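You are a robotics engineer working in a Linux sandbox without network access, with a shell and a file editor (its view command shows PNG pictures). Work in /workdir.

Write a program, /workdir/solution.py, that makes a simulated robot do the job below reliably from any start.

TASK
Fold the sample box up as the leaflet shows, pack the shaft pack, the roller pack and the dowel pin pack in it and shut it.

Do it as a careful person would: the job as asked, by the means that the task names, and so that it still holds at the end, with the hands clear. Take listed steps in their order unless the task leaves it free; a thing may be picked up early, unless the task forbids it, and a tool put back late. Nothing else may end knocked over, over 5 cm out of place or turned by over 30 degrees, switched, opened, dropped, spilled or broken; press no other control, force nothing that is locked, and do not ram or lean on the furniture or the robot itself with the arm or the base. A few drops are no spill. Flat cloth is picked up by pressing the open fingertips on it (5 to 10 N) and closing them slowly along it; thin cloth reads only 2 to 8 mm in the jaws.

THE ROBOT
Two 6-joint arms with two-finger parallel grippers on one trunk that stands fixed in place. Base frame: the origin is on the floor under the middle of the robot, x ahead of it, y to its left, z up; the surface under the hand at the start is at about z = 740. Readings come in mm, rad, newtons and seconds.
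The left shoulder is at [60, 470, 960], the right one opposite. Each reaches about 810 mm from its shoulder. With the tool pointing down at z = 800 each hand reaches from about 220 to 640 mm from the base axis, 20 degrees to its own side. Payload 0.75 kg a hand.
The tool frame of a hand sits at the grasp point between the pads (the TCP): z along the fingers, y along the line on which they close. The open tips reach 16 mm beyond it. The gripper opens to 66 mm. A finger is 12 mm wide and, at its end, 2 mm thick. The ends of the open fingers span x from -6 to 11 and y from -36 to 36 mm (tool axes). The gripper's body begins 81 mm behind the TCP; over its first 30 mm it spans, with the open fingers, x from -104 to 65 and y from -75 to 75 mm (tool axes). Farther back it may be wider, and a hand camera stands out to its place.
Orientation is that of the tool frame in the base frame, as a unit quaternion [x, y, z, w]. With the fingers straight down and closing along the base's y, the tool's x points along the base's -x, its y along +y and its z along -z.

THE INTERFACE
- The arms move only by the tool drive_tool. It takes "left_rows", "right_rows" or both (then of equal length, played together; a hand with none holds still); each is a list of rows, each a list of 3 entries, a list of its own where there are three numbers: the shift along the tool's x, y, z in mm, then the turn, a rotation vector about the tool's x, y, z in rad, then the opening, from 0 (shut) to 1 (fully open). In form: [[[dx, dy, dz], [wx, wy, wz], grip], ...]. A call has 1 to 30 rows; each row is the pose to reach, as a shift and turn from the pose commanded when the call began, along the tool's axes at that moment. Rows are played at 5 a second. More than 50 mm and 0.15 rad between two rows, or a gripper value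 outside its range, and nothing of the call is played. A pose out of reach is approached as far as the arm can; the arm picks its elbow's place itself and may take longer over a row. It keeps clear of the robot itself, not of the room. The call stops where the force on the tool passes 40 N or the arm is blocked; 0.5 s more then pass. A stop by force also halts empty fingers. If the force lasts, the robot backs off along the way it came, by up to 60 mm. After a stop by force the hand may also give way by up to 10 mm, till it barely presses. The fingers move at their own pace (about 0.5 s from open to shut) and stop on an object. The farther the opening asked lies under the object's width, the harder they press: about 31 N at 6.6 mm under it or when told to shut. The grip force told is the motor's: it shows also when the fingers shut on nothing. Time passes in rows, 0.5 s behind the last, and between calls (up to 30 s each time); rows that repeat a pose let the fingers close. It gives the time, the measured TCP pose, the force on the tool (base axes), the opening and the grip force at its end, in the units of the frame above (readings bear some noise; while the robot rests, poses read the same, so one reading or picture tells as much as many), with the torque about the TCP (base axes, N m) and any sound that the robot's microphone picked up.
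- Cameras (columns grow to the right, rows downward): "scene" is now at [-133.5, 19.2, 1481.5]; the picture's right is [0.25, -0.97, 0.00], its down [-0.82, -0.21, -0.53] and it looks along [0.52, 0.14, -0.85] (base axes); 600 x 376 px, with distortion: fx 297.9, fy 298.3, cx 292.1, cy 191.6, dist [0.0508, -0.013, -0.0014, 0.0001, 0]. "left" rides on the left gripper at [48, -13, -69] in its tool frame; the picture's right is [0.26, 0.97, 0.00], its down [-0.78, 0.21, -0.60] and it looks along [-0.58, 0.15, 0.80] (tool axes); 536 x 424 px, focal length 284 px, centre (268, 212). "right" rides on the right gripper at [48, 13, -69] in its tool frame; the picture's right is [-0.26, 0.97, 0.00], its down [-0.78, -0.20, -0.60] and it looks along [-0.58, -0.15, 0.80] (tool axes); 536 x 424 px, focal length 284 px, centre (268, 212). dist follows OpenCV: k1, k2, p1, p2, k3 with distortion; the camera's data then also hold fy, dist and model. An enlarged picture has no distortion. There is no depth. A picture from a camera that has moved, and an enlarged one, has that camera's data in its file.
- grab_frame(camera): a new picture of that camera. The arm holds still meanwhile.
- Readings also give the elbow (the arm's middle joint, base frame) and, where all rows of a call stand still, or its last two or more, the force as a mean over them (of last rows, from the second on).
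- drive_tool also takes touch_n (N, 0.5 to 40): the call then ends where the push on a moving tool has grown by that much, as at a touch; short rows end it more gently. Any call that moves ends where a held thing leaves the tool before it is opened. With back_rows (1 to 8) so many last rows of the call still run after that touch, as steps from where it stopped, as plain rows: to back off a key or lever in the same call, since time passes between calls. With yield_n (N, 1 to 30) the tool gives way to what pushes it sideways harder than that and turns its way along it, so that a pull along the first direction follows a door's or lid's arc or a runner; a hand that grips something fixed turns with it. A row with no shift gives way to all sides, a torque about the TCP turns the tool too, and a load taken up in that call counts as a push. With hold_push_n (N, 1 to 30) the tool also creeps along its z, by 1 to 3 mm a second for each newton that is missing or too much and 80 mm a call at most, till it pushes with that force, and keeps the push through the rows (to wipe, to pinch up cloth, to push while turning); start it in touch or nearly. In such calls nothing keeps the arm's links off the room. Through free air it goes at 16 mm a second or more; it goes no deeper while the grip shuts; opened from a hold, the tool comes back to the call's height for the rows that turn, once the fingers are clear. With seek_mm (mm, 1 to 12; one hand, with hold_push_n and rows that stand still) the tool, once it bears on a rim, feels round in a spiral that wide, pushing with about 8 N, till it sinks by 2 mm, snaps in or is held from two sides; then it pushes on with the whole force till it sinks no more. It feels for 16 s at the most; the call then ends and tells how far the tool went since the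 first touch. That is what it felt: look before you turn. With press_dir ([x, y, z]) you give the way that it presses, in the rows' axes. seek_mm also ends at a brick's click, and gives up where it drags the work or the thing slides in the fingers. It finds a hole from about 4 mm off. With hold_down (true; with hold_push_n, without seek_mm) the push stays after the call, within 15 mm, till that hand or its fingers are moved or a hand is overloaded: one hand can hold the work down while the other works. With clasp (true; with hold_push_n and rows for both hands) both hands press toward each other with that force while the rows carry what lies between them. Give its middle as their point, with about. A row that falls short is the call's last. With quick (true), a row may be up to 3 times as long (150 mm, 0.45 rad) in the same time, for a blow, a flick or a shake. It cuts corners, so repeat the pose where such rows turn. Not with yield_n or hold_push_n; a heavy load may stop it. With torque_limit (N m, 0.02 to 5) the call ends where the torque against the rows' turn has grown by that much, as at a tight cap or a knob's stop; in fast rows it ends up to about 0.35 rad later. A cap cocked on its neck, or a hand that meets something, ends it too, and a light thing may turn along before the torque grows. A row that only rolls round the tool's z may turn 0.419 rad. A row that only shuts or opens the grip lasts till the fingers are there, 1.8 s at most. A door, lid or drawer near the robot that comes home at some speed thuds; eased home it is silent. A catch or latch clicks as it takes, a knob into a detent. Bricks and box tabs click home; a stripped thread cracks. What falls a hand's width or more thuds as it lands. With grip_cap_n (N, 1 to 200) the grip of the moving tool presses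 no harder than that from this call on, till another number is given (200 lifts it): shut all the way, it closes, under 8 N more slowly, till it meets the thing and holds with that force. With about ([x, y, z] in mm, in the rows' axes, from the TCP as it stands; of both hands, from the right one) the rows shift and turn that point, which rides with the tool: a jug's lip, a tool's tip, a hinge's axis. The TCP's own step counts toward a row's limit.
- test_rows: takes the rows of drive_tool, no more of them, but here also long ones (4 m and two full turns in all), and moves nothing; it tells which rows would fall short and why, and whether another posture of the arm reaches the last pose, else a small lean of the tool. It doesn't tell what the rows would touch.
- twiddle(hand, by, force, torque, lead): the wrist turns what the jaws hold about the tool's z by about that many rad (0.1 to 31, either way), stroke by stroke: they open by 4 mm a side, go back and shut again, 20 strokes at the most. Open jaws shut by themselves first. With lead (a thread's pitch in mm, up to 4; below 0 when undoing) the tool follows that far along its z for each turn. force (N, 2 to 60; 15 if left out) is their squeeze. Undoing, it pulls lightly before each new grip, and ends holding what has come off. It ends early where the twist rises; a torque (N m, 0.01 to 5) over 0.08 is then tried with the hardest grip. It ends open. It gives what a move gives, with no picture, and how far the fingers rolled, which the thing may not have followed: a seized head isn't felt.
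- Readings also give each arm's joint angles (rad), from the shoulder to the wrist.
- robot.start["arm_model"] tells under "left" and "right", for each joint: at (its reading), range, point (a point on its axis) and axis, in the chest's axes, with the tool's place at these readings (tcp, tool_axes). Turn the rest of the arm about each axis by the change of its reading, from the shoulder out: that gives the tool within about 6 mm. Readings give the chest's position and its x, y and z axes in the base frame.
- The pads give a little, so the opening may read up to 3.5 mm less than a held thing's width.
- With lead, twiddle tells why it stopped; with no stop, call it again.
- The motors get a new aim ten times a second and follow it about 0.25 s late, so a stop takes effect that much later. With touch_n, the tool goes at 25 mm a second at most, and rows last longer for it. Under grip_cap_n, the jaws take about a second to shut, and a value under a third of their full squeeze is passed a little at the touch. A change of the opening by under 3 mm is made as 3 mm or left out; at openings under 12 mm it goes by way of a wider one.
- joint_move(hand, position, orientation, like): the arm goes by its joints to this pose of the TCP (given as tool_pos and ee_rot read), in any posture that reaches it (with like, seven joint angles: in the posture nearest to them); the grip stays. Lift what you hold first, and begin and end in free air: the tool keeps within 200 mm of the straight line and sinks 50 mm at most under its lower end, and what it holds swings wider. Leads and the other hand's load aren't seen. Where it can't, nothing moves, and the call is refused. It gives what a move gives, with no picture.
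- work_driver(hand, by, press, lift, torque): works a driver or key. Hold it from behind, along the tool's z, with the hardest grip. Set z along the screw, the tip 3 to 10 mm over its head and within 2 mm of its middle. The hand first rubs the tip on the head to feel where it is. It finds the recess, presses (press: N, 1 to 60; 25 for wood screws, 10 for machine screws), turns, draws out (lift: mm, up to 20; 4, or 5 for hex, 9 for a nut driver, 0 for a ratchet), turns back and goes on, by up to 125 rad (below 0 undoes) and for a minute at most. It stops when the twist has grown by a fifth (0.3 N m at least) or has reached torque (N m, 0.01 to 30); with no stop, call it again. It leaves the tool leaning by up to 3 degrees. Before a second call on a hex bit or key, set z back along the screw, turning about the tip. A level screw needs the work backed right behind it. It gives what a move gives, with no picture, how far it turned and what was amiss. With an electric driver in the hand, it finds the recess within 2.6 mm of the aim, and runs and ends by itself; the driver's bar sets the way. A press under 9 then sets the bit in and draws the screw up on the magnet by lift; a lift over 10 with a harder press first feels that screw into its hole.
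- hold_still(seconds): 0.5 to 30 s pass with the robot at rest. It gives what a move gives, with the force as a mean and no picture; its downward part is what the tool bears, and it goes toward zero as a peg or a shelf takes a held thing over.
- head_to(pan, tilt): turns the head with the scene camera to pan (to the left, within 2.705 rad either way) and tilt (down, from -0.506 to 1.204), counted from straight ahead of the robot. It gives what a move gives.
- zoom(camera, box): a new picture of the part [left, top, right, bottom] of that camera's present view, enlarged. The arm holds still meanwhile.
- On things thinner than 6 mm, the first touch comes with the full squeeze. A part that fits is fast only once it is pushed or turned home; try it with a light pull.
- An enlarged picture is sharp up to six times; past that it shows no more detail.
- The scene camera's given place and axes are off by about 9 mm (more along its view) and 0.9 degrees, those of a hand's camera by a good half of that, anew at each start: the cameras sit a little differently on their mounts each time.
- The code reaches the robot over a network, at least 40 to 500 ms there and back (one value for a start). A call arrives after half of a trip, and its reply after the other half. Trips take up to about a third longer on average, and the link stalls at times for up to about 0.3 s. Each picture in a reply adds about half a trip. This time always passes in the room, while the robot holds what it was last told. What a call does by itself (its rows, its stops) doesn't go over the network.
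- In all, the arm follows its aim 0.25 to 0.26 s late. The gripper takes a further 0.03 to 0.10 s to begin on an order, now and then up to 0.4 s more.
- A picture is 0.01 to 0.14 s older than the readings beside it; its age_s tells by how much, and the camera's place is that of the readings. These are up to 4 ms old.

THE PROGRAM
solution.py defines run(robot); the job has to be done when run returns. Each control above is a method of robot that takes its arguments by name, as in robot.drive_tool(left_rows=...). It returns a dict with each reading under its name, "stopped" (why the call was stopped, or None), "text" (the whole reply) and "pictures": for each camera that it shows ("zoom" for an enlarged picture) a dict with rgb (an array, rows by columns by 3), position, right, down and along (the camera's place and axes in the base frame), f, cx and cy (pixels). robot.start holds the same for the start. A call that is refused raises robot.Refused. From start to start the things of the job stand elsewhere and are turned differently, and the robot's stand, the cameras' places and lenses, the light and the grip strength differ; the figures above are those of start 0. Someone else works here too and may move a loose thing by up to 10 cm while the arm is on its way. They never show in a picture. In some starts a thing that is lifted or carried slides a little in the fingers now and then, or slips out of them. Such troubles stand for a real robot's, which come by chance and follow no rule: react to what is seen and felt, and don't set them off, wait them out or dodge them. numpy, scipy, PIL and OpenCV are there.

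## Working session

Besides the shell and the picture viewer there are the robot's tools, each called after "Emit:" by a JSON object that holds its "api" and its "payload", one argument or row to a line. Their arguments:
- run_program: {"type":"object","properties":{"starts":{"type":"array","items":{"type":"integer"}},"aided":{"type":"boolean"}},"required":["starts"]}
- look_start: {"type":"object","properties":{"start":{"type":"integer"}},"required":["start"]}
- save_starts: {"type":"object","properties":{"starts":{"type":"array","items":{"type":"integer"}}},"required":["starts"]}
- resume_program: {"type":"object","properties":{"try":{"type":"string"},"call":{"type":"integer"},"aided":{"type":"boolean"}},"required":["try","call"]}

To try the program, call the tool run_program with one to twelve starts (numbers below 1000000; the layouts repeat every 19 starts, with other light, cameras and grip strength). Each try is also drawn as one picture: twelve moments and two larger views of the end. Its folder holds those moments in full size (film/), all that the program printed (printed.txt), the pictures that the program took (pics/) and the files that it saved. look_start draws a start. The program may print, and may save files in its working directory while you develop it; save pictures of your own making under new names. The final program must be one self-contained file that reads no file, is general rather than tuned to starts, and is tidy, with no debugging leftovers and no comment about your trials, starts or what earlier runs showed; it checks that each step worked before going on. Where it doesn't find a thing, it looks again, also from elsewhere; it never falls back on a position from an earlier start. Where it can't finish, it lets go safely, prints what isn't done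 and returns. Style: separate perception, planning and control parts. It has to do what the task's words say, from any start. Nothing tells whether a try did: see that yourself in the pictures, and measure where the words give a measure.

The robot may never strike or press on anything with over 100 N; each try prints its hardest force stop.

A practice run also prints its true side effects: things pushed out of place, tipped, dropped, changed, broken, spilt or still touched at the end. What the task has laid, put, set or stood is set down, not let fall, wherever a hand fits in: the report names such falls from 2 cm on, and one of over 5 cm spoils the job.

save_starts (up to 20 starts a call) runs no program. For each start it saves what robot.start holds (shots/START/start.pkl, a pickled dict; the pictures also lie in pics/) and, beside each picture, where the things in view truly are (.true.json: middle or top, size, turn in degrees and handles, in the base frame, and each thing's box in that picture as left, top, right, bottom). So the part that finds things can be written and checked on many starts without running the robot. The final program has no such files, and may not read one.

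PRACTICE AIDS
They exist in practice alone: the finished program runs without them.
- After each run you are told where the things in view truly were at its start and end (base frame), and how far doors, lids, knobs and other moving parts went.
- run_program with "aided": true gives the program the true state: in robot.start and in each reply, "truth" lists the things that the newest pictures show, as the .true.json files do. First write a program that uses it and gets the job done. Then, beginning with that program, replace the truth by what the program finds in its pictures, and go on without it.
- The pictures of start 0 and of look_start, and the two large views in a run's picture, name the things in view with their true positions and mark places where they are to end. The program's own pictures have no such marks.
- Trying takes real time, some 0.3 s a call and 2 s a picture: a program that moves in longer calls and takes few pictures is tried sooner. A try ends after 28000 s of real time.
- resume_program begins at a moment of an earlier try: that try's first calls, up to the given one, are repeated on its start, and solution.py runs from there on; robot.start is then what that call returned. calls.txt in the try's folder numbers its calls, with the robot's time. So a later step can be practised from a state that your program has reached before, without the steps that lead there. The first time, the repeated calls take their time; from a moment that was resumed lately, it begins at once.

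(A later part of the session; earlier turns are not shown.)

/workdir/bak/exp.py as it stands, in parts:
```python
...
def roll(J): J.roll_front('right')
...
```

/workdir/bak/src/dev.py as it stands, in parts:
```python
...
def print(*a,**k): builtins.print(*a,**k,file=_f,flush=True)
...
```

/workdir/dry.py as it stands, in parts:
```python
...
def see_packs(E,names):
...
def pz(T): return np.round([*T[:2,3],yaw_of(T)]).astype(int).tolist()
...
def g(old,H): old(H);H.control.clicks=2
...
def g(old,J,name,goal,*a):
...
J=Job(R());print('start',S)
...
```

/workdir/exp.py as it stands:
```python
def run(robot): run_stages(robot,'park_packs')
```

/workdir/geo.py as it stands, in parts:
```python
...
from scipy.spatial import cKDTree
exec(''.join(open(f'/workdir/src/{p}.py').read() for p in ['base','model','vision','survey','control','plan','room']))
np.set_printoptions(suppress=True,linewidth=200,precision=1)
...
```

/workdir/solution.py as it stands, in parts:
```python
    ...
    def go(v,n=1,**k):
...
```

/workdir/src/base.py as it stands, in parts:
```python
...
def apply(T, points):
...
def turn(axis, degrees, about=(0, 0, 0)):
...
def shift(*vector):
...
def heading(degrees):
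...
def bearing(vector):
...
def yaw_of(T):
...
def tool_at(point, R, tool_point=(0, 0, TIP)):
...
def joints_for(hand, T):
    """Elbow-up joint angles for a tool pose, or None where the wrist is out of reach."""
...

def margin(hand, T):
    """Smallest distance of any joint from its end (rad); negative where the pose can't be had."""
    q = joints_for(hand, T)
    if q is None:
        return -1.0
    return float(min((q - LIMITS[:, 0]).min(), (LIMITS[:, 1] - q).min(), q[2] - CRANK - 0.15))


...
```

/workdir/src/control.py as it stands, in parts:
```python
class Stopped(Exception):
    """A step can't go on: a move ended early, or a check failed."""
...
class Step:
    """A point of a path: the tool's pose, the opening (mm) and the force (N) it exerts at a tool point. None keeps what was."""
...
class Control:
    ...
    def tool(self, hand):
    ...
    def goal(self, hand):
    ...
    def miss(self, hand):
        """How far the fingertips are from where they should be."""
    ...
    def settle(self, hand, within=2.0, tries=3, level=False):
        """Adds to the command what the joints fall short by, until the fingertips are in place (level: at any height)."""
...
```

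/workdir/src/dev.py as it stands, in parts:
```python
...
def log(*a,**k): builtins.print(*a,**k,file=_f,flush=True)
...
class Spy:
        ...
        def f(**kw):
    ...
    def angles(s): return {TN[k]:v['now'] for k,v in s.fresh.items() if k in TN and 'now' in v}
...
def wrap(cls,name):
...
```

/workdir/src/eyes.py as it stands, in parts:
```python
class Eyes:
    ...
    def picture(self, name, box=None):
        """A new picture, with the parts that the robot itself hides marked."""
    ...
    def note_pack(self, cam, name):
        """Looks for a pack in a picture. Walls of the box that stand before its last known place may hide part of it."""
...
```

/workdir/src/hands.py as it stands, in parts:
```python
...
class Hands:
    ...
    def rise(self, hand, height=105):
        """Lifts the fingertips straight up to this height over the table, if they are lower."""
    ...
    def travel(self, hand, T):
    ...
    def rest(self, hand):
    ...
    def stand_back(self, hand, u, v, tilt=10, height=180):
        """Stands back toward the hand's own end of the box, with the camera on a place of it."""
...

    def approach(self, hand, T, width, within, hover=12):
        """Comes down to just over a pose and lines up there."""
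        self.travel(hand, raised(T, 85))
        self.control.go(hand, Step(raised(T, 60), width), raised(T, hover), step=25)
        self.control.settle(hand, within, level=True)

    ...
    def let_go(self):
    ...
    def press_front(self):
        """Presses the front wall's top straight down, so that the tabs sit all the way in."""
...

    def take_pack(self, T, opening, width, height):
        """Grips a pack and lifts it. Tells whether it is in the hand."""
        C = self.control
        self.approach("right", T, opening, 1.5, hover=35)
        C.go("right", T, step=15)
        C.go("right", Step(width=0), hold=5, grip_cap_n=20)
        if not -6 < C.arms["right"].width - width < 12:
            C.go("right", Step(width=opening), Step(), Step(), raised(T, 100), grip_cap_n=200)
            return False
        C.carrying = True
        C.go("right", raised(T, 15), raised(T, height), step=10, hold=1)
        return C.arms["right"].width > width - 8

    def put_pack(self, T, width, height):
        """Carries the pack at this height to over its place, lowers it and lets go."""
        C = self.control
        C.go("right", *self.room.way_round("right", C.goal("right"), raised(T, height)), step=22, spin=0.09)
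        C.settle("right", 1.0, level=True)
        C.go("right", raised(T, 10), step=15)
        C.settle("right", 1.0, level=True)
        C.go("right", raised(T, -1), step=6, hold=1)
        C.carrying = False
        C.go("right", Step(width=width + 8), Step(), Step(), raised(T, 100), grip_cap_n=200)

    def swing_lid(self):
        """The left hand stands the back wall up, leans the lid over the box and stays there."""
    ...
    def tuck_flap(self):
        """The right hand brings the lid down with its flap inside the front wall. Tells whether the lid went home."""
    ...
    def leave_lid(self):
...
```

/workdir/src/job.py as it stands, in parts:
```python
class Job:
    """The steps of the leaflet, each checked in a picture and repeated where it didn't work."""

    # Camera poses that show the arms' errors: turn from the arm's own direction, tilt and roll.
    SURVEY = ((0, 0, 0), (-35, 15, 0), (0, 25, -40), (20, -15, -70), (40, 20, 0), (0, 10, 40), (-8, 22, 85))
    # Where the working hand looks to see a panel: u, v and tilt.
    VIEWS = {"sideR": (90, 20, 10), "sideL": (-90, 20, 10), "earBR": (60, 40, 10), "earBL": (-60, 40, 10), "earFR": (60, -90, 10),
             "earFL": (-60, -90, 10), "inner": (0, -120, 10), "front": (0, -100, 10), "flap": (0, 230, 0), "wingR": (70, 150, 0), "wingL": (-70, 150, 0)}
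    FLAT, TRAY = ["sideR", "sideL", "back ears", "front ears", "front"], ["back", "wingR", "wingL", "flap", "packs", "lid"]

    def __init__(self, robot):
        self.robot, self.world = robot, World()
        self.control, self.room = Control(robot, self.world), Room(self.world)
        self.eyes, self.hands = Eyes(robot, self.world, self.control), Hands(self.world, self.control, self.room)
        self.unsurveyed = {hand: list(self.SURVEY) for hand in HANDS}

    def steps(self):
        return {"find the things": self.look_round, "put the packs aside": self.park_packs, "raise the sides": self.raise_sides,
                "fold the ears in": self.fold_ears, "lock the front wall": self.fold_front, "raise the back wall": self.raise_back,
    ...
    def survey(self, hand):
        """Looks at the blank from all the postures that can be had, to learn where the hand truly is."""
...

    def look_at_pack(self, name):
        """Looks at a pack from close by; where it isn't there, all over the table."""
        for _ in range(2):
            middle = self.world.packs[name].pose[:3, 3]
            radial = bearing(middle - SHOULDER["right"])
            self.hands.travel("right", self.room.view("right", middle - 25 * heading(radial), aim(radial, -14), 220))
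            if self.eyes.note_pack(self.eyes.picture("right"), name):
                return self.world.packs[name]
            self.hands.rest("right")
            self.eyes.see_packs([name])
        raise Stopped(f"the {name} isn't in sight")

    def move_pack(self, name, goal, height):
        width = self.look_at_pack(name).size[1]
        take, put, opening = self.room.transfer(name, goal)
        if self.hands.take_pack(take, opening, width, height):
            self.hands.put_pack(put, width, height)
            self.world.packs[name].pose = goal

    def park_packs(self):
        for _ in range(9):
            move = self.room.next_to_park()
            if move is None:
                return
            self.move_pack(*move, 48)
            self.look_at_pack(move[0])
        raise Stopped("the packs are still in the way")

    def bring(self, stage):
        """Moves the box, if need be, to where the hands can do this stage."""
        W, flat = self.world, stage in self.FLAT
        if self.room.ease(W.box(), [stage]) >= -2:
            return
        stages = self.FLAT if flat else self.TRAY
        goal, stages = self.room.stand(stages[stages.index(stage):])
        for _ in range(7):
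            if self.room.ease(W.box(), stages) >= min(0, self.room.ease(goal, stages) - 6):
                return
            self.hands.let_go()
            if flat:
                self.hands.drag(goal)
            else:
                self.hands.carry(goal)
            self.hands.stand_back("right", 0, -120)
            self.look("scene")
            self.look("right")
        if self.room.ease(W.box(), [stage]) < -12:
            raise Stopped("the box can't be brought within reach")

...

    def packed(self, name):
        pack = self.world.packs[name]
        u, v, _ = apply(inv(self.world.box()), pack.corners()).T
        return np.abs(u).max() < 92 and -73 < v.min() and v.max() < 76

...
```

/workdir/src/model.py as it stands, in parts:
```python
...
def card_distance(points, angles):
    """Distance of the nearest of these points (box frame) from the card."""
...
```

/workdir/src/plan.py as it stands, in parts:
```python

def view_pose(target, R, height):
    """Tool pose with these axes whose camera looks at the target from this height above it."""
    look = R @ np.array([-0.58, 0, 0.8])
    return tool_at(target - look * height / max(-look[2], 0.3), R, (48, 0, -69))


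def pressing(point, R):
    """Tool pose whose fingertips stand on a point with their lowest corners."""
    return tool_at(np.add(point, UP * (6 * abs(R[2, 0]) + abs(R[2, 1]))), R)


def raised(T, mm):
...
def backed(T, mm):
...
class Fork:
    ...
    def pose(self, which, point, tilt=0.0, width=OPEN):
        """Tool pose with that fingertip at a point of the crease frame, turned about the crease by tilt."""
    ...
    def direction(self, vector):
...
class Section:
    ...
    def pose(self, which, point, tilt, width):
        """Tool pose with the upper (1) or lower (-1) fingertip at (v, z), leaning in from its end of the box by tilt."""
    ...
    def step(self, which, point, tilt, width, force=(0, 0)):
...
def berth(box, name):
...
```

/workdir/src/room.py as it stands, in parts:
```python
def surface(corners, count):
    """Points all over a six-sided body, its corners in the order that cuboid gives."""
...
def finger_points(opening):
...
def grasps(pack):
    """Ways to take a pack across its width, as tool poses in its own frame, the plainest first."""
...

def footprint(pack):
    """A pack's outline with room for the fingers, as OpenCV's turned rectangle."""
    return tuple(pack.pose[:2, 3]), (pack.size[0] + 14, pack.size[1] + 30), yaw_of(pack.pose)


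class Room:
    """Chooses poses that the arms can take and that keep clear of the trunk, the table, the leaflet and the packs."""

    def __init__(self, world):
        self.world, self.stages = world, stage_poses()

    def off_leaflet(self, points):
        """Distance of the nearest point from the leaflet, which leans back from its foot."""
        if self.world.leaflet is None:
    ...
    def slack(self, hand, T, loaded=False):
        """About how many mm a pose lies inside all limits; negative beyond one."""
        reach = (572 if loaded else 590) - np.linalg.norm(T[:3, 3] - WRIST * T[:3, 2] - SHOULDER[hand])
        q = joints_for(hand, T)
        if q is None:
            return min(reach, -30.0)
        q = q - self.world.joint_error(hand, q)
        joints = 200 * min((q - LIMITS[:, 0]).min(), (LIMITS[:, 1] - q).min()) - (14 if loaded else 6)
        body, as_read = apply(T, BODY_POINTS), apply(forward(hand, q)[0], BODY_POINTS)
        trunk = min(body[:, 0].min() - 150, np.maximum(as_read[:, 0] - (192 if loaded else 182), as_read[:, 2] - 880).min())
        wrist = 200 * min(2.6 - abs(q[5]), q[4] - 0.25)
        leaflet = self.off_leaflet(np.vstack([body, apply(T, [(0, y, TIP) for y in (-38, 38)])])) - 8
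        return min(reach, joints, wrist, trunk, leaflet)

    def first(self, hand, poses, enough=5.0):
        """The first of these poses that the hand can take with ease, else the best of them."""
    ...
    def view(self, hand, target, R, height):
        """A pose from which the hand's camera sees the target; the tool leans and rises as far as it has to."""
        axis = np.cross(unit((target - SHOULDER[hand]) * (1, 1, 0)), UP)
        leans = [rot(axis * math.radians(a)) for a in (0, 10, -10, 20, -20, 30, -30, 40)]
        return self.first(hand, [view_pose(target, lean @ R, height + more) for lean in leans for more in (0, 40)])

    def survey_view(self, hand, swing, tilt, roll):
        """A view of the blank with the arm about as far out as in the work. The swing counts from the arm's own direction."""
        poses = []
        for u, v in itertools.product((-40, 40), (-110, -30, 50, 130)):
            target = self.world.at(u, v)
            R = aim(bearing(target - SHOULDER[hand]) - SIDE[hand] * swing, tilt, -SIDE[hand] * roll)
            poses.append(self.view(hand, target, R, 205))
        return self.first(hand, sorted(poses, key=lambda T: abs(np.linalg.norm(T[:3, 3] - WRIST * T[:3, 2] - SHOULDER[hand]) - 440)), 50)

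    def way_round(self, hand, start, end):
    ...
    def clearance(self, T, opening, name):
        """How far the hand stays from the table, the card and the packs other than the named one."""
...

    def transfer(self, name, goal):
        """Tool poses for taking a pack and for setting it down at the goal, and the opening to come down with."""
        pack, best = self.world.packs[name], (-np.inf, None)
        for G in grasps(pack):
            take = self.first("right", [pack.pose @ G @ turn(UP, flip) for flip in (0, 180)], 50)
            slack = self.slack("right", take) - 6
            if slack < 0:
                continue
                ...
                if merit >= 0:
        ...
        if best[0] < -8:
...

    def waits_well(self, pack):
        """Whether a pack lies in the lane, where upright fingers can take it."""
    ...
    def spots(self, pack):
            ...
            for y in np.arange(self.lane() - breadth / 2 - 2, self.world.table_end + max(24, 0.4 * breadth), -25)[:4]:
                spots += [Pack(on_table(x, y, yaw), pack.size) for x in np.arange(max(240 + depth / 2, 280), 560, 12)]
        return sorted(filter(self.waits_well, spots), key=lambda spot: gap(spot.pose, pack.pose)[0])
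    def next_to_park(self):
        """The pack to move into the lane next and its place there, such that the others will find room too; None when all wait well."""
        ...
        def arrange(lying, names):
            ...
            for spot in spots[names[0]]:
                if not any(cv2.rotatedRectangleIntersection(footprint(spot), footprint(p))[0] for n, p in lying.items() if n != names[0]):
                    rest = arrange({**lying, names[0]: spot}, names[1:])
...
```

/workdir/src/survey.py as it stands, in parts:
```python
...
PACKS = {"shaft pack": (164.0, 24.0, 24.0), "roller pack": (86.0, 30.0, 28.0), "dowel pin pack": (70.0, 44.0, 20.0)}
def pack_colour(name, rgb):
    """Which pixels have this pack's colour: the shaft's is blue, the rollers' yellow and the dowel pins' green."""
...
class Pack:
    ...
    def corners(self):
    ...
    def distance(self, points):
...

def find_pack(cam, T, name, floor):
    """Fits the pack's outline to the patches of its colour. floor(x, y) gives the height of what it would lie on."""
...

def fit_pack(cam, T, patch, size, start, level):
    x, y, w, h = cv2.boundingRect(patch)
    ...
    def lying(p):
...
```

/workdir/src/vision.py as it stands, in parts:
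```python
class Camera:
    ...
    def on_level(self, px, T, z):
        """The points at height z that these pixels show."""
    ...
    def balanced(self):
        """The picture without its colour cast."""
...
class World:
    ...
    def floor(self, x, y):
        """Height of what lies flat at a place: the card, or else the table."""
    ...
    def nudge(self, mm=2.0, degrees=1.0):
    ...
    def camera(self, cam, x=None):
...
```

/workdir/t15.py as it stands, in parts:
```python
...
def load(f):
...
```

View /workdir/m.png

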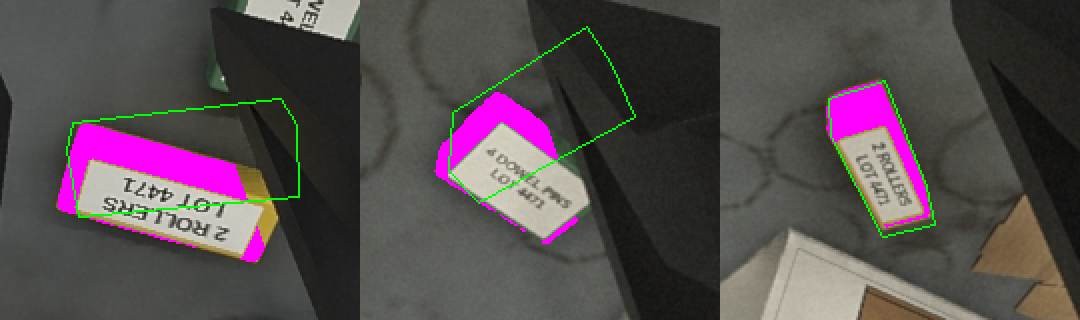

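```bash
cd /workdir && python3 - <<'E'
import re
def sub(f,a,b):
    s=open(f).read(); assert s.count(a)==1,(f,a,s.count(a)); open(f,'w').write(s.replace(a,b))
s=open('src/survey.py').read()
a=s.index('def find_pack('); b=s.index('def fit_pack(')
s=s[:a]+'''def pack_patches(cam, name):
    """Outlines of the biggest patches of a pack's colour, each with the white label that it frames."""
    def hull_of(mask):
        return cv2.convexHull(np.argwhere(mask)[:, ::-1].astype(np.int32))

    rgb, free = cam.balanced(), cam.blocked == 0
    value = rgb.max(-1)
    grey = free & (rgb.min(-1) > 0.75 * value)
    white = grey & (value > 1.5 * np.median(value[grey]))
    _, whites = cv2.connectedComponents(white.astype(np.uint8))
    areas = np.bincount(whites.ravel())
    colour = pack_colour(name, rgb) & free
    solid = cv2.morphologyEx(colour.astype(np.uint8), cv2.MORPH_OPEN, np.ones((2, 2)))
    count, groups = cv2.connectedComponents(cv2.dilate(solid, np.ones((9, 9))))
    for k in 1 + np.argsort(-np.bincount((groups * solid).ravel(), minlength=count)[1:])[:4]:
        own = (groups == k) & (solid > 0)
        inside = cv2.fillConvexPoly(np.zeros_like(solid), hull_of(own), 1) > 0
        label = white & (np.bincount(whites[inside], minlength=len(areas)) > 0.15 * areas)[whites]
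        yield hull_of(own | label | colour & (cv2.dilate(label.astype(np.uint8), np.ones((9, 9))) > 0))


def find_pack(cam, T, name, floor):
    """Fits the pack's outline to the patches of its colour. floor(x, y) gives the height of what it would lie on."""
    length, width, height = PACKS[name]
    found = []
    for hull in pack_patches(cam, name):
        spots = cam.on_level(hull[:, 0], T, TABLE + height / 2)
        centre, sides, angle = cv2.minAreaRect(spots[:, :2].astype(np.float32))
        if not (150 < centre[0] < 800 and abs(centre[1]) < 700 and 0.4 * length < max(sides) < length + 70):
            continue
        patch = cv2.fillConvexPoly(np.zeros_like(cam.blocked), hull, 1)
        start = (*centre, angle + 90 * (sides[1] > sides[0]))
        for size, favour in (((length, width, height), 0.06), ((length, height, width), 0.0))[:1 + (width != height)]:
            pack = fit_pack(cam, T, patch, size, start, floor(*centre))
            found.append((pack.match * min(pack.seen + 0.3, 1) + favour, pack))
    best = max(found, key=lambda f: f[0], default=(0, None))[1]
    return best if best and best.match > 0.75 else None


'''+s[b:]
open('src/survey.py','w').write(s)
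E
cat > t16.py <<'E'
from t15 import *
import re
for run in sys.argv[1:]:
  for d in sorted(glob.glob(f'runs/{run}*')):
    for m in re.finditer(r'#(\d+) (\w[\w ]* pack) (right|scene) (.*)',open(d+'/log.txt').read()):
        cam,W,t=load(f'{d}/d/{int(m[1]):04d}.pkl'); p=find_pack(cam,W.camera(cam),m[2],W.floor); old=re.search(r'm=[\d.]+',m[4]); olde=re.search(r'err=.*?\]',m[4])
        tt=t.get(m[2])
        print(d[-7:],m[1],m[2][:5],m[3][0],old and old[0],olde and olde[0],'->',p and (round(float(p.match),2),round(float(p.seen),2),tt and np.r_[p.pose[:2,3]-tt['centre'][:2],(yaw_of(p.pose)-tt['yaw']+90)%180-90]))
E
python3 t16.py 045 | awk 'NR%2==0 || /m=0.[678]/'
```

```text
start13 36 rolle s m=0.92 err=[-1.3  2.8  0.3] -> (0.94, 1.0, array([-0.6,  2.4,  0.5]))
start13 38 rolle r m=0.95 err=[-0.1  5.7  0.1] -> (0.96, 1.0, array([0.1, 5.8, 0.4]))
start13 56 dowel r m=0.98 err=[-1.6  5.5 -0.4] -> (0.97, 1.0, array([-1.3,  5.1, -0.9]))
start13 75 shaft r m=0.97 err=[-2.1  6.5  0.6] -> (0.97, 0.83, array([-2.1,  6.5,  0.6]))
_start3 38 rolle s m=0.91 err=[-6.6 -3.4 -0.9] -> (0.91, 0.96, array([-6.6, -3.3, -0.9]))
_start3 40 dowel r m=0.98 err=[-5.6 -1.7 -1.2] -> (0.97, 1.0, array([-5.6, -2. , -1.3]))
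_start3 55 rolle r m=0.95 err=[-5.5 -1.   0.1] -> (0.95, 0.99, array([-5.5, -1. ,  0.1]))
_start3 71 rolle r m=0.67 err=[-21.9  -4.8  22.9] -> (0.93, 0.87, array([-5.9, -4.1,  1.4]))
_start3 73 shaft r m=0.98 err=[-3.3 -4.7 -0.1] -> (0.98, 0.63, array([-3.3, -4.7, -0.1]))
_start4 34 shaft s m=0.96 err=[-6.4  2.   0.4] -> (0.96, 1.0, array([-6.4,  1.8,  0.5]))
_start4 34 rolle s m=0.88 err=[-8.2  2.7 -3. ] -> (0.9, 1.0, array([-8.2,  2.7, -2.9]))
_start4 34 dowel s m=0.93 err=[-8.8  3.1  1.7] -> (0.95, 1.0, array([-8.4,  3.7,  1.4]))
_start4 54 shaft r m=0.97 err=[-6.   2.3  0.7] -> (0.97, 0.55, array([-5.4,  2.2,  0.8]))
_start4 56 dowel r m=0.64 err=[-41.5 -13.6  76.3] -> (0.96, 0.79, array([-6.8,  4.7,  1.7]))
_start4 63 dowel r m=0.92 err=[-5.5  3.7 -0.5] -> (0.92, 1.0, array([-5.6,  3.6, -0.4]))
_start4 82 dowel r m=0.96 err=[-3.   2.1  1.5] -> (0.97, 1.0, array([-3.1,  1.9,  0.8]))
_start4 84 rolle r m=0.81 err=[-5.   5.7 -0.2] -> (0.91, 1.0, array([-4.8,  5.5,  0. ]))
_start8 36 shaft s m=0.95 err=[-0.6 -0.8  0.1] -> (0.96, 1.0, array([-0.5, -0.4, -0.1]))
_start8 36 dowel s m=0.93 err=[-6.5 -1.4 -1.4] -> (0.96, 1.0, array([-5.6, -1.2, -1.4]))
_start8 57 rolle r m=0.95 err=[-2.7  1.5 -0.4] -> (0.95, 0.97, array([-2.7,  1.5, -0.4]))
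_start8 75 rolle r m=0.95 err=[-2.5  2.  -0.7] -> (0.95, 0.95, array([-2.5,  2. , -0.7]))
_start8 96 rolle r m=0.95 err=[-1.7  1.6 -0.7] -> (0.95, 0.94, array([-1.7,  1.6, -0.7]))
```

```bash
cd /workdir && cat > ed.py <<'E'
def sub(f,a,b):
    f='/workdir/src/'+f+'.py'; s=open(f).read(); assert s.count(a)==1,(f,a,s.count(a)); open(f,'w').write(s.replace(a,b))
def cut(f,a,b,new):
    """replaces from the start of a up to the start of b (None: the end)"""
    f='/workdir/src/'+f+'.py'; s=open(f).read(); assert s.count(a)==1,(f,a,s.count(a)); i=s.index(a); j=len(s) if b is None else s.index(b,i+1); open(f,'w').write(s[:i]+new+s[j:])
E
python3 - <<'E'
from ed import *
cut('plan','def view_pose(','def pressing(','''def view_pose(hand, target, R, height):
    """Tool pose with these axes whose camera looks at the target from this height above it."""
    look = R @ np.array([-0.58, -0.15 * SIDE[hand], 0.8])
    return tool_at(target - look * height / max(-look[2], 0.3), R, (48, 13 * SIDE[hand], -69))


''')
sub('room','view_pose(target, lean','view_pose(hand, target, lean')
sub('room','def survey_view(self, hand, swing, tilt, roll):\n        """A view of the blank with the arm about as far out as in the work. The swing counts from the arm\'s own direction."""',
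 'def survey_view(self, hand, swing, tilt, roll, stretch):\n        """A view of the blank with the wrist about this far out. The swing counts from the arm\'s own direction."""')
sub('room','abs(np.linalg.norm(T[:3, 3] - WRIST * T[:3, 2] - SHOULDER[hand]) - 440)), 50)\n','''abs(stretch_of(hand, T) - stretch)), 50)

    def pack_view(self, pack, lengthwise):
        """A view of a pack between the right hand's fingers, along its length or straight out from the shoulder."""
        middle = pack.pose[:3, 3]
        radial = bearing(middle - SHOULDER["right"])
        return self.view("right", middle, aim(radial + lengthwise * ((yaw_of(pack.pose) - radial + 90) % 180 - 90), -14), 220)
''')
sub('room','np.linalg.norm(T[:3, 3] - WRIST * T[:3, 2] - SHOULDER[hand])\n        q =','stretch_of(hand, T)\n        q =')
sub('base','def margin(hand, T):\n    """Smallest distance of any joint from its end (rad); negative where the pose can\'t be had."""\n    q = joints_for(hand, T)\n    if q is None:\n        return -1.0\n    return float(min((q - LIMITS[:, 0]).min(), (LIMITS[:, 1] - q).min(), q[2] - CRANK - 0.15))\n',
'''def stretch_of(hand, T):
    """Distance of the wrist from the shoulder."""
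    return np.linalg.norm(T[:3, 3] - WRIST * T[:3, 2] - SHOULDER[hand])


def can_lift(hand, T):
    """Whether the shoulder is strong enough to raise the arm with a pack in the hand."""
    q = joints_for(hand, T)
    out = np.linalg.norm((T[:3, 3] - SHOULDER[hand])[:2])
    return q is not None and 616 * math.sin(q[1] + CRANK) + 353 * math.sin(q[1] + q[2]) + 0.45 * out < 1085
''')
cut('room','def footprint(','class Room','''def footprint(pack, spare=0):
    """A pack's outline with room for the fingers, as OpenCV's turned rectangle."""
    return tuple(pack.pose[:2, 3]), (pack.size[0] + 6 + spare, pack.size[1] + 22 + spare), yaw_of(pack.pose)


''')
cut('room','    def transfer(','    def waits_well(','''    def draw_in(self, name, take):
        """The least slide toward the shoulder after which a pack can be lifted; None where something is in the way."""
        W, pack = self.world, self.world.packs[name]
        if can_lift("right", take):
            return np.zeros(3)
        inward = bearing(SHOULDER["right"] - take[:3, 3])
        held = np.vstack([surface(pack.corners(), 8), apply(take, finger_points(pack.size[1]))])
        for slide in (mm * heading(inward + off) for mm in range(15, 166, 15) for off in (0, 25, -25, 50, -50)):
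            if can_lift("right", shift(slide) @ take) and take[1, 3] + slide[1] > W.table_end + 22:
                swept = np.vstack([held + t * slide for t in (0.25, 0.5, 0.75, 1)])
                gaps = [other.distance(swept).min() for other in W.packs.values() if other is not pack]
                if min(card_distance(apply(inv(W.box()), swept), W.angles()), *gaps) > 3:
                    return slide
        return None

    def transfer(self, name, goal, lifted):
        """How to move a pack: the tool poses for taking it, for lifting it and for setting it down, and the opening to come down with."""
        pack, best = self.world.packs[name], (-np.inf, None)
        for G in grasps(pack):
            take = self.first("right", [pack.pose @ G @ turn(UP, flip) for flip in (0, 180)], 50)
            put = self.first("right", [goal @ turn(UP, flip) @ inv(pack.pose) @ take for flip in (0, 180)], 50)
            slack = min(self.slack("right", take) - 6, self.slack("right", put))
            if slack < max(best[0], -8):
                continue
            slack = min(slack, self.clearance(put, pack.size[1] + 8, name))
            slide = self.draw_in(name, take) if lifted else np.zeros(3)
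            if slide is None:
                slack, slide = min(slack, -4), np.zeros(3)
            for opening in np.minimum(pack.size[1] + np.array([42, 24, 14]), OPEN):
                way = (take, shift(slide) @ take, put, opening)
                best = max(best, (min(slack, self.clearance(take, opening, name) - 2), way), key=lambda b: b[0])
                if best[0] >= 0:
                    return way
        if best[0] < -8:
            raise Stopped(f"the {name} can't be reached")
        return best[1]

''')
sub('room','280), 560, 12)','280), 548, 12)')
sub('room','footprint(spot), footprint(p))[0] for n, p in lying.items() if n != names[0]):','footprint(spot, 16), footprint(p))[0] for n, p in lying.items() if n != names[0]):')
cut('hands','    def take_pack(','    def put_pack(','''    def take_pack(self, T, drawn_in, opening, width, height):
        """Grips a pack, slides it to where the arm can lift it and lifts it. Tells whether it is in the hand."""
        C = self.control
        self.approach("right", T, opening, 1.5, hover=35)
        C.go("right", T, step=15)
        C.go("right", Step(width=0), hold=5, grip_cap_n=20)
        if not -6 < C.arms["right"].width - width < 12:
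            C.go("right", Step(width=opening), Step(), Step(), raised(T, 100), grip_cap_n=200)
            return False
        C.carrying = True
        C.go("right", raised(drawn_in, 2), raised(drawn_in, min(height, 15)), raised(drawn_in, height), step=10, hold=1)
        return True

''')
sub('hands','''        C.go("right", raised(T, 10), step=15)
        C.settle("right", 1.0, level=True)
''','''        if height > 10:
            C.go("right", raised(T, 10), step=15)
            C.settle("right", 1.0, level=True)
''')
sub('hands','''    def approach(self,''','''    def withdraw(self):
        """Gets both hands clear from wherever they are. A pack in the hand is set down first."""
        C = self.control
        if C.carrying and C.arms["right"].width > 12:
            for _ in range(14):
                if C.miss("right")[2] < 9:
                    C.go("right", raised(C.goal("right"), -8), step=8, hold=1)
        C.carrying = False
        for hand, arm in C.arms.items():
            T = C.tool(hand)
            if T[2, 3] < TABLE + 200:
                C.go(hand, Step(force=FREE), Step(width=min(arm.width + 12, OPEN)), Step(), raised(backed(T, 30), 10), step=15, grip_cap_n=200)
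                self.rise(hand, 160)
        self.let_go()
        for hand in HANDS:
            self.rest(hand)
            C.go(hand, Step(width=OPEN), grip_cap_n=200)

    def approach(self,''')
sub('job','''turn from the arm's own direction, tilt and roll.
    SURVEY = ((0, 0, 0), (-35, 15, 0), (0, 25, -40), (20, -15, -70), (40, 20, 0), (0, 10, 40), (-8, 22, 85))''',
'''turn from the arm's own direction, tilt, roll and stretch.
    SURVEY = ((0, 0, 0, 520), (-35, 15, 0, 400), (0, 25, -40, 500), (20, -15, -70, 440), (40, 20, 0, 380), (0, 10, 40, 520), (-8, 22, 85, 420))''')
cut('job','    def look_at_pack(','    def park_packs(','''    def look_at_pack(self, name):
        """Looks at a pack from close by; where it isn't there, all over the table."""
        for lengthwise in (1, 0, 1):
            self.hands.travel("right", self.room.pack_view(self.world.packs[name], lengthwise))
            pack = self.eyes.note_pack(self.eyes.picture("right"), name)
            if pack and pack.seen > 0.5:
                return pack
            if not pack:
                self.hands.rest("right")
                self.eyes.see_packs([name])
        raise Stopped(f"the {name} isn't in sight")

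    def move_pack(self, name, goal, height):
        """Takes a pack from where it was seen last to the goal, and looks where it has got to."""
        pack = self.world.packs[name]
        take, drawn_in, put, opening = self.room.transfer(name, goal, height > 10)
        if self.hands.take_pack(take, drawn_in, opening, pack.size[1], height):
            self.hands.put_pack(put, pack.size[1], height)
            pack.pose = goal
        self.look_at_pack(name)

''')
cut('job','    def park_packs(','    def bring(','''    def park_packs(self):
        seen = None
        for _ in range(16):
            move = self.room.next_to_park()
            if move is None:
                return
            if move[0] == seen:
                self.move_pack(*move, 48)
            else:
                seen = move[0]
                self.look_at_pack(seen)
        raise Stopped("the packs are still in the way")

''')
cut('job','    def packed(',None,'''    def room_round(self, name):
        """How far a pack lies from the nearest wall of the tray; negative where it isn't inside."""
        u, v, _ = apply(inv(self.world.box()), self.world.packs[name].corners()).T
        return min(93.5 - np.abs(u).max(), v.min() + 70, 76 - v.max())

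    def pack(self):
        self.bring("packs")
        self.bring("lid")
        self.hands.press_front()
        for name in PACKS:
            for _ in range(4):
                if self.room_round(name) < 8:
                    self.hands.stand_back("right", 0, -20)
                    self.look("right")
                    self.look_at_pack(name)
                    self.move_pack(name, berth(self.world.box(), name), 5 if self.room_round(name) > -4 else 76)
            if self.room_round(name) < 4:
                raise Stopped(f"the {name} isn't in the box")

    def shut(self):
        W = self.world
        for _ in range(3):
            self.bring("lid")
            self.hands.stand_back("right", 0, -60)
            self.look("right")
            self.hands.swing_lid()
            self.look("scene")
            home = self.hands.tuck_flap()
            self.hands.leave_lid()
            for hand in HANDS:
                self.hands.rest(hand)
            self.look("scene")
            if home:
                return
        raise Stopped("the lid doesn't stay shut")

    def attempt(self, step):
        """Does a step. After a mishap the hands get clear, look at everything again and take the step up from there."""
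        for tries_left in (2, 1, 0):
            try:
                if tries_left < 2:
                    self.start_over()
                return step()
            except Stopped as trouble:
                if not tries_left:
                    raise
                print(f"Trying again, since {trouble}.")

    def start_over(self):
        self.hands.withdraw()
        if self.world.packs:
            self.world.nudge(5, 3)
            self.look("scene")
            self.eyes.see_packs(list(PACKS))
''')
sub('dev',"PEEK=()","PEEK=()\nprint=log")
E
sed -i 's/margin(.left.,TL)/0/; s/margin(.right.,TR)/0/' geo.py
sed -n 80,140p dry.py; echo "def run(robot): run_stages(robot)" > exp.py; ./mk exp.py; cat dr
```

```text
    if E.world.x[0]==0: b=TR['sample box'];E.world.place(on_table(*b['centre'][:2],b['yaw']),1,1)
    return True
def see_box(E,name,**d):
    W=E.world;CLK[0]+=0.6;W.expect(**{k:(19 if v==10 and k!='front' else v,1) for k,v in W.angles().items() if W.sigma(k)>1});return True
def see_room(E): r=ROOMS[S];E.world.leaflet=np.array(r[:4],float).reshape(2,2);E.world.table_end=r[4]
def see_packs(E,names):
    for n in names: E.world.packs[n]=Pack(on_table(*TR[n]['centre'][:2],TR[n]['yaw']),PACKS[n])
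    return []
Eyes.find_box,Eyes.see_box,Eyes.see_room,Eyes.see_packs=find_box,see_box,see_room,see_packs
Eyes.picture=Eyes.box_picture=lambda *a,**k:None;Eyes.note_pack=lambda E,c,n,*a,**k:E.world.packs[n]
def pz(T): return np.round([*T[:2,3],yaw_of(T)]).astype(int).tolist()
@wrap(Hands,'seat_front')
def g(old,H): old(H);H.control.clicks=2
@wrap(Job,'move_pack')
def g(old,J,name,goal,*a):
    CUR[0]=name;p=pz(J.world.packs[name].pose);old(J,name,goal,*a);CUR[0]=None
    if V or goal[2,3]==TABLE: print('  move',name[:3],p,'->',pz(goal),LAST[0])
LAST=[None]
@wrap(Room,'transfer')
def g(old,R,name,goal):
    r=old(R,name,goal);T=inv(R.world.packs[name].pose)@r[0];LAST[0]=(np.round(np.degrees(np.arcsin([T[0,2],T[2,1],T[0,1]]))).astype(int).tolist(),int(r[2]));return r
@wrap(Room,'stand')
def g(old,R,stages):
    t=time.time();T,st=old(R,stages);print('  stand',pz(T),st,round(R.ease(T,st)),f'{time.time()-t:.0f}s');return T,st
@wrap(Room,'drag_grips')
def g(old,R,a,b):
    r=old(R,a,b)
    if V or len(r)==1: print('  drag',pz(a),pz(b),list(r))
    return r
J=Job(R());print('start',S)
for n,f in J.steps().items():
    f()
    if V: print('==',n,round(CLK[0]))
    if f.__name__=='look_round' and any(J.unsurveyed.values()): print('  unsurveyed',{h:len(v) for h,v in J.unsurveyed.items()})
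print('  sim s',round(CLK[0]))
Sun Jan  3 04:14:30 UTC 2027
#!/bin/bash
cd /workdir; echo "$@" | tr ' ' '\n' | OMP_NUM_THREADS=1 xargs -P2 -I{} sh -c 'python3 dry.py {} > /tmp/dry_{}.txt 2>&1'; for s in "$@"; do cat /tmp/dry_$s.txt; done
```

```bash
cd /workdir && python3 - <<'E'
from ed import *
sub('job','''        for tries_left in (2, 1, 0):
            try:
                if tries_left < 2:
                    self.start_over()
                return step()
            except Stopped as trouble:
                if not tries_left:
                    raise
''','''        for count in range(self.TRIES):
            try:
                if count:
                    self.start_over()
                return step()
            except Stopped as trouble:
                if count == self.TRIES - 1:
                    raise
''')
sub('job','''    def __init__(self, robot):''','''    TRIES = 5

    def __init__(self, robot):''')
sub('job','"packs", "lid"]\n\n    TRIES','"packs", "lid"]\n    TRIES')
s=open('dry.py').read()
s=s.replace("def g(old,R,name,goal):\n    r=old(R,name,goal);","def g(old,R,name,goal,l):\n    r=old(R,name,goal,l);").replace("int(r[2]))","int(r[3]),round(gap(r[0],r[1])[0]),can_lift('right',r[1]))").replace("p=pz(J.world.packs[name].pose);old(J,name,goal,*a);CUR[0]=None","p=pz(J.world.packs[name].pose);old(J,name,goal,*a);CUR[0]=None")
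s=s.replace("@wrap(Room,'stand')","@wrap(Hands,'put_pack')\ndef g(old,H,*a):\n    old(H,*a);CUR[0]=None\n@wrap(Room,'stand')")
open('dry.py','w').write(s)
E
./mk exp.py; time ./dr 2 3 4 8 13 16 18 5 | grep -v "stand\|sim s" | cut -c1-150
```

```text
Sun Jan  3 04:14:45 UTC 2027
start 2
  unsurveyed {'left': 0, 'right': 1}
  move sha [363, -95, -4] -> [358, -274, 0] ([0, 0, 0], 66, 0, np.True_)
  move rol [493, -212, 82] -> [499, -277, 0] ([0, 0, 0], 66, 0, np.True_)
  move dow [573, -51, -159] -> [544, -359, 0] ([-24, 0, 0], 66, 75, np.True_)
start 3
  unsurveyed {'left': 0, 'right': 1}
  move dow [228, -235, -16] -> [280, -284, 0] ([-32, 0, 0], 66, 0, np.True_)
  move rol [276, -150, -6] -> [379, -277, 0] ([0, 0, 0], 66, 0, np.True_)
  ! take_pack:1763 jump right {'swing': 176}
  move sha [461, -165, -92] -> [526, -274, 0] ([0, 0, 0], 66, 0, np.True_)
start 4
  unsurveyed {'left': 0, 'right': 2}
  move sha [355, -15, 52] -> [514, -244, 0] ([0, 0, 0], 66, 15, np.True_)
  move dow [575, -43, 76] -> [376, -254, 0] ([32, 0, 0], 66, 75, np.True_)
  ! put_pack:1781 go right {'dowel pin pack': 3}
  ! put_pack:1783 go right {'dowel pin pack': 3}
  ! look_at_pack:1878 jump right {'swing': 183}
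  move rol [518, 66, 57] -> [283, -247, 0] ([39, 10, 12], 66, 75, np.True_)
  drag [418, 340, 24] [410, 184, -1] ['left']
start 8
  unsurveyed {'left': 0, 'right': 2}
  ! take_pack:1763 jump right {'swing': 176}
  move rol [487, -61, -93] -> [391, -275, 0] ([-8, 0, 0], 66, 45, np.True_)
  move sha [360, 72, 2] -> [538, -272, 0] ([24, 0, 0], 66, 75, np.True_)
  move dow [596, -116, -76] -> [292, -282, 0] ([-32, 10, 0], 58, 75, np.True_)
start 13
  unsurveyed {'left': 0, 'right': 1}
  move rol [302, -178, -113] -> [307, -277, 0] ([0, 0, 0], 66, 0, np.True_)
  move dow [271, -68, -140] -> [400, -284, 0] ([0, 0, 0], 66, 0, np.True_)
  ! take_pack:1763 jump right {'swing': 176}
  move sha [524, -1, 161] -> [538, -274, 0] ([-8, -20, 0], 48, 75, np.True_)
start 16
  unsurveyed {'left': 0, 'right': 3}
  move rol [329, -159, 69] -> [307, -277, 0] ([0, 0, 0], 66, 0, np.True_)
  move dow [286, -16, -122] -> [400, -284, 0] ([0, 0, 0], 66, 0, np.True_)
  ! take_pack:1763 jump right {'swing': 169}
  move sha [502, -29, 148] -> [538, -274, 0] ([-8, -10, 0], 66, 75, np.True_)
  ! fold_ear:1674 go left {'leaf': 7}
start 18
  unsurveyed {'left': 0, 'right': 3}
  move rol [370, -101, -104] -> [379, -267, 0] ([0, 0, 0], 66, 0, np.True_)
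  move sha [296, 48, 21] -> [526, -264, 0] ([0, 0, 0], 66, 45, np.True_)
  move dow [457, 37, 105] -> [280, -274, 0] ([16, -10, 0], 66, 75, np.True_)
start 5
  unsurveyed {'left': 0, 'right': 1}
  move dow [251, -273, -162] -> [280, -284, 0] ([8, 0, 0], 66, 0, np.True_)
  move rol [259, -85, -133] -> [379, -277, 0] ([8, 0, 0], 66, 0, np.True_)
  ! take_pack:1763 jump right {'swing': 176}
  move sha [411, -79, -54] -> [526, -274, 0] ([0, 0, 0], 66, 0, np.True_)
  ! drag:1616 go left+right {'body-earFR': 1}
real	1m9.312s
user	2m15.834s
sys	0m0.497s
```

```bash
cd /workdir && python3 - <<'E'
from ed import *
sub('room','''            take = self.first("right", [pack.pose @ G @ turn(UP, flip) for flip in (0, 180)], 50)
            put = self.first("right", [goal @ turn(UP, flip) @ inv(pack.pose) @ take for flip in (0, 180)], 50)
''','''            take = handiest(pack.pose @ G @ turn(UP, flip) for flip in (0, 180))
            put = handiest(goal @ turn(UP, flip) @ inv(pack.pose) @ take for flip in (0, 180))
''')
sub('room','''        pack, best = self.world.packs[name], (-np.inf, None)
''','''        def handiest(poses):
            return self.first("right", sorted(poses, key=lambda T: T[:3, 0] @ (T[:3, 3] - SHOULDER["right"])), 12)

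        pack, best = self.world.packs[name], (-np.inf, None)
''')
E
./mk exp.py; time ./dr 3 4 8 13 | grep -v "stand\|sim s" | cut -c1-150
```

```text
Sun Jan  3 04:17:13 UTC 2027
start 3
  unsurveyed {'left': 0, 'right': 1}
  move dow [228, -235, -16] -> [280, -284, 0] ([-32, 0, 0], 66, 0, np.True_)
  move rol [276, -150, -6] -> [379, -277, 0] ([0, 0, 0], 66, 0, np.True_)
  move sha [461, -165, -92] -> [526, -274, 0] ([0, 0, 0], 66, 0, np.True_)
start 4
  unsurveyed {'left': 0, 'right': 2}
  move sha [355, -15, 52] -> [514, -244, 0] ([0, 0, 0], 66, 15, np.True_)
  move dow [575, -43, 76] -> [376, -254, 0] ([32, 0, 0], 66, 75, np.True_)
  ! put_pack:1784 go right {'dowel pin pack': 3}
  ! put_pack:1786 go right {'dowel pin pack': 3}
  ! look_at_pack:1881 jump right {'swing': 183}
  move rol [518, 66, 57] -> [283, -247, 0] ([39, 10, 12], 66, 75, np.True_)
  drag [418, 340, 24] [410, 184, -1] ['left']
start 8
  unsurveyed {'left': 0, 'right': 2}
  move rol [487, -61, -93] -> [391, -275, 0] ([-8, 0, 0], 66, 45, np.True_)
  move sha [360, 72, 2] -> [538, -272, 0] ([24, 0, 0], 66, 75, np.True_)
  move dow [596, -116, -76] -> [292, -282, 0] ([-16, -10, -12], 66, 75, np.True_)
start 13
  unsurveyed {'left': 0, 'right': 1}
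  move rol [302, -178, -113] -> [307, -277, 0] ([0, 0, 0], 66, 0, np.True_)
  move dow [271, -68, -140] -> [400, -284, 0] ([0, 0, 0], 66, 0, np.True_)
  move sha [524, -1, 161] -> [538, -274, 0] ([-8, 20, 0], 48, 75, np.True_)
real	0m37.943s
user	1m10.030s
sys	0m0.396s
```

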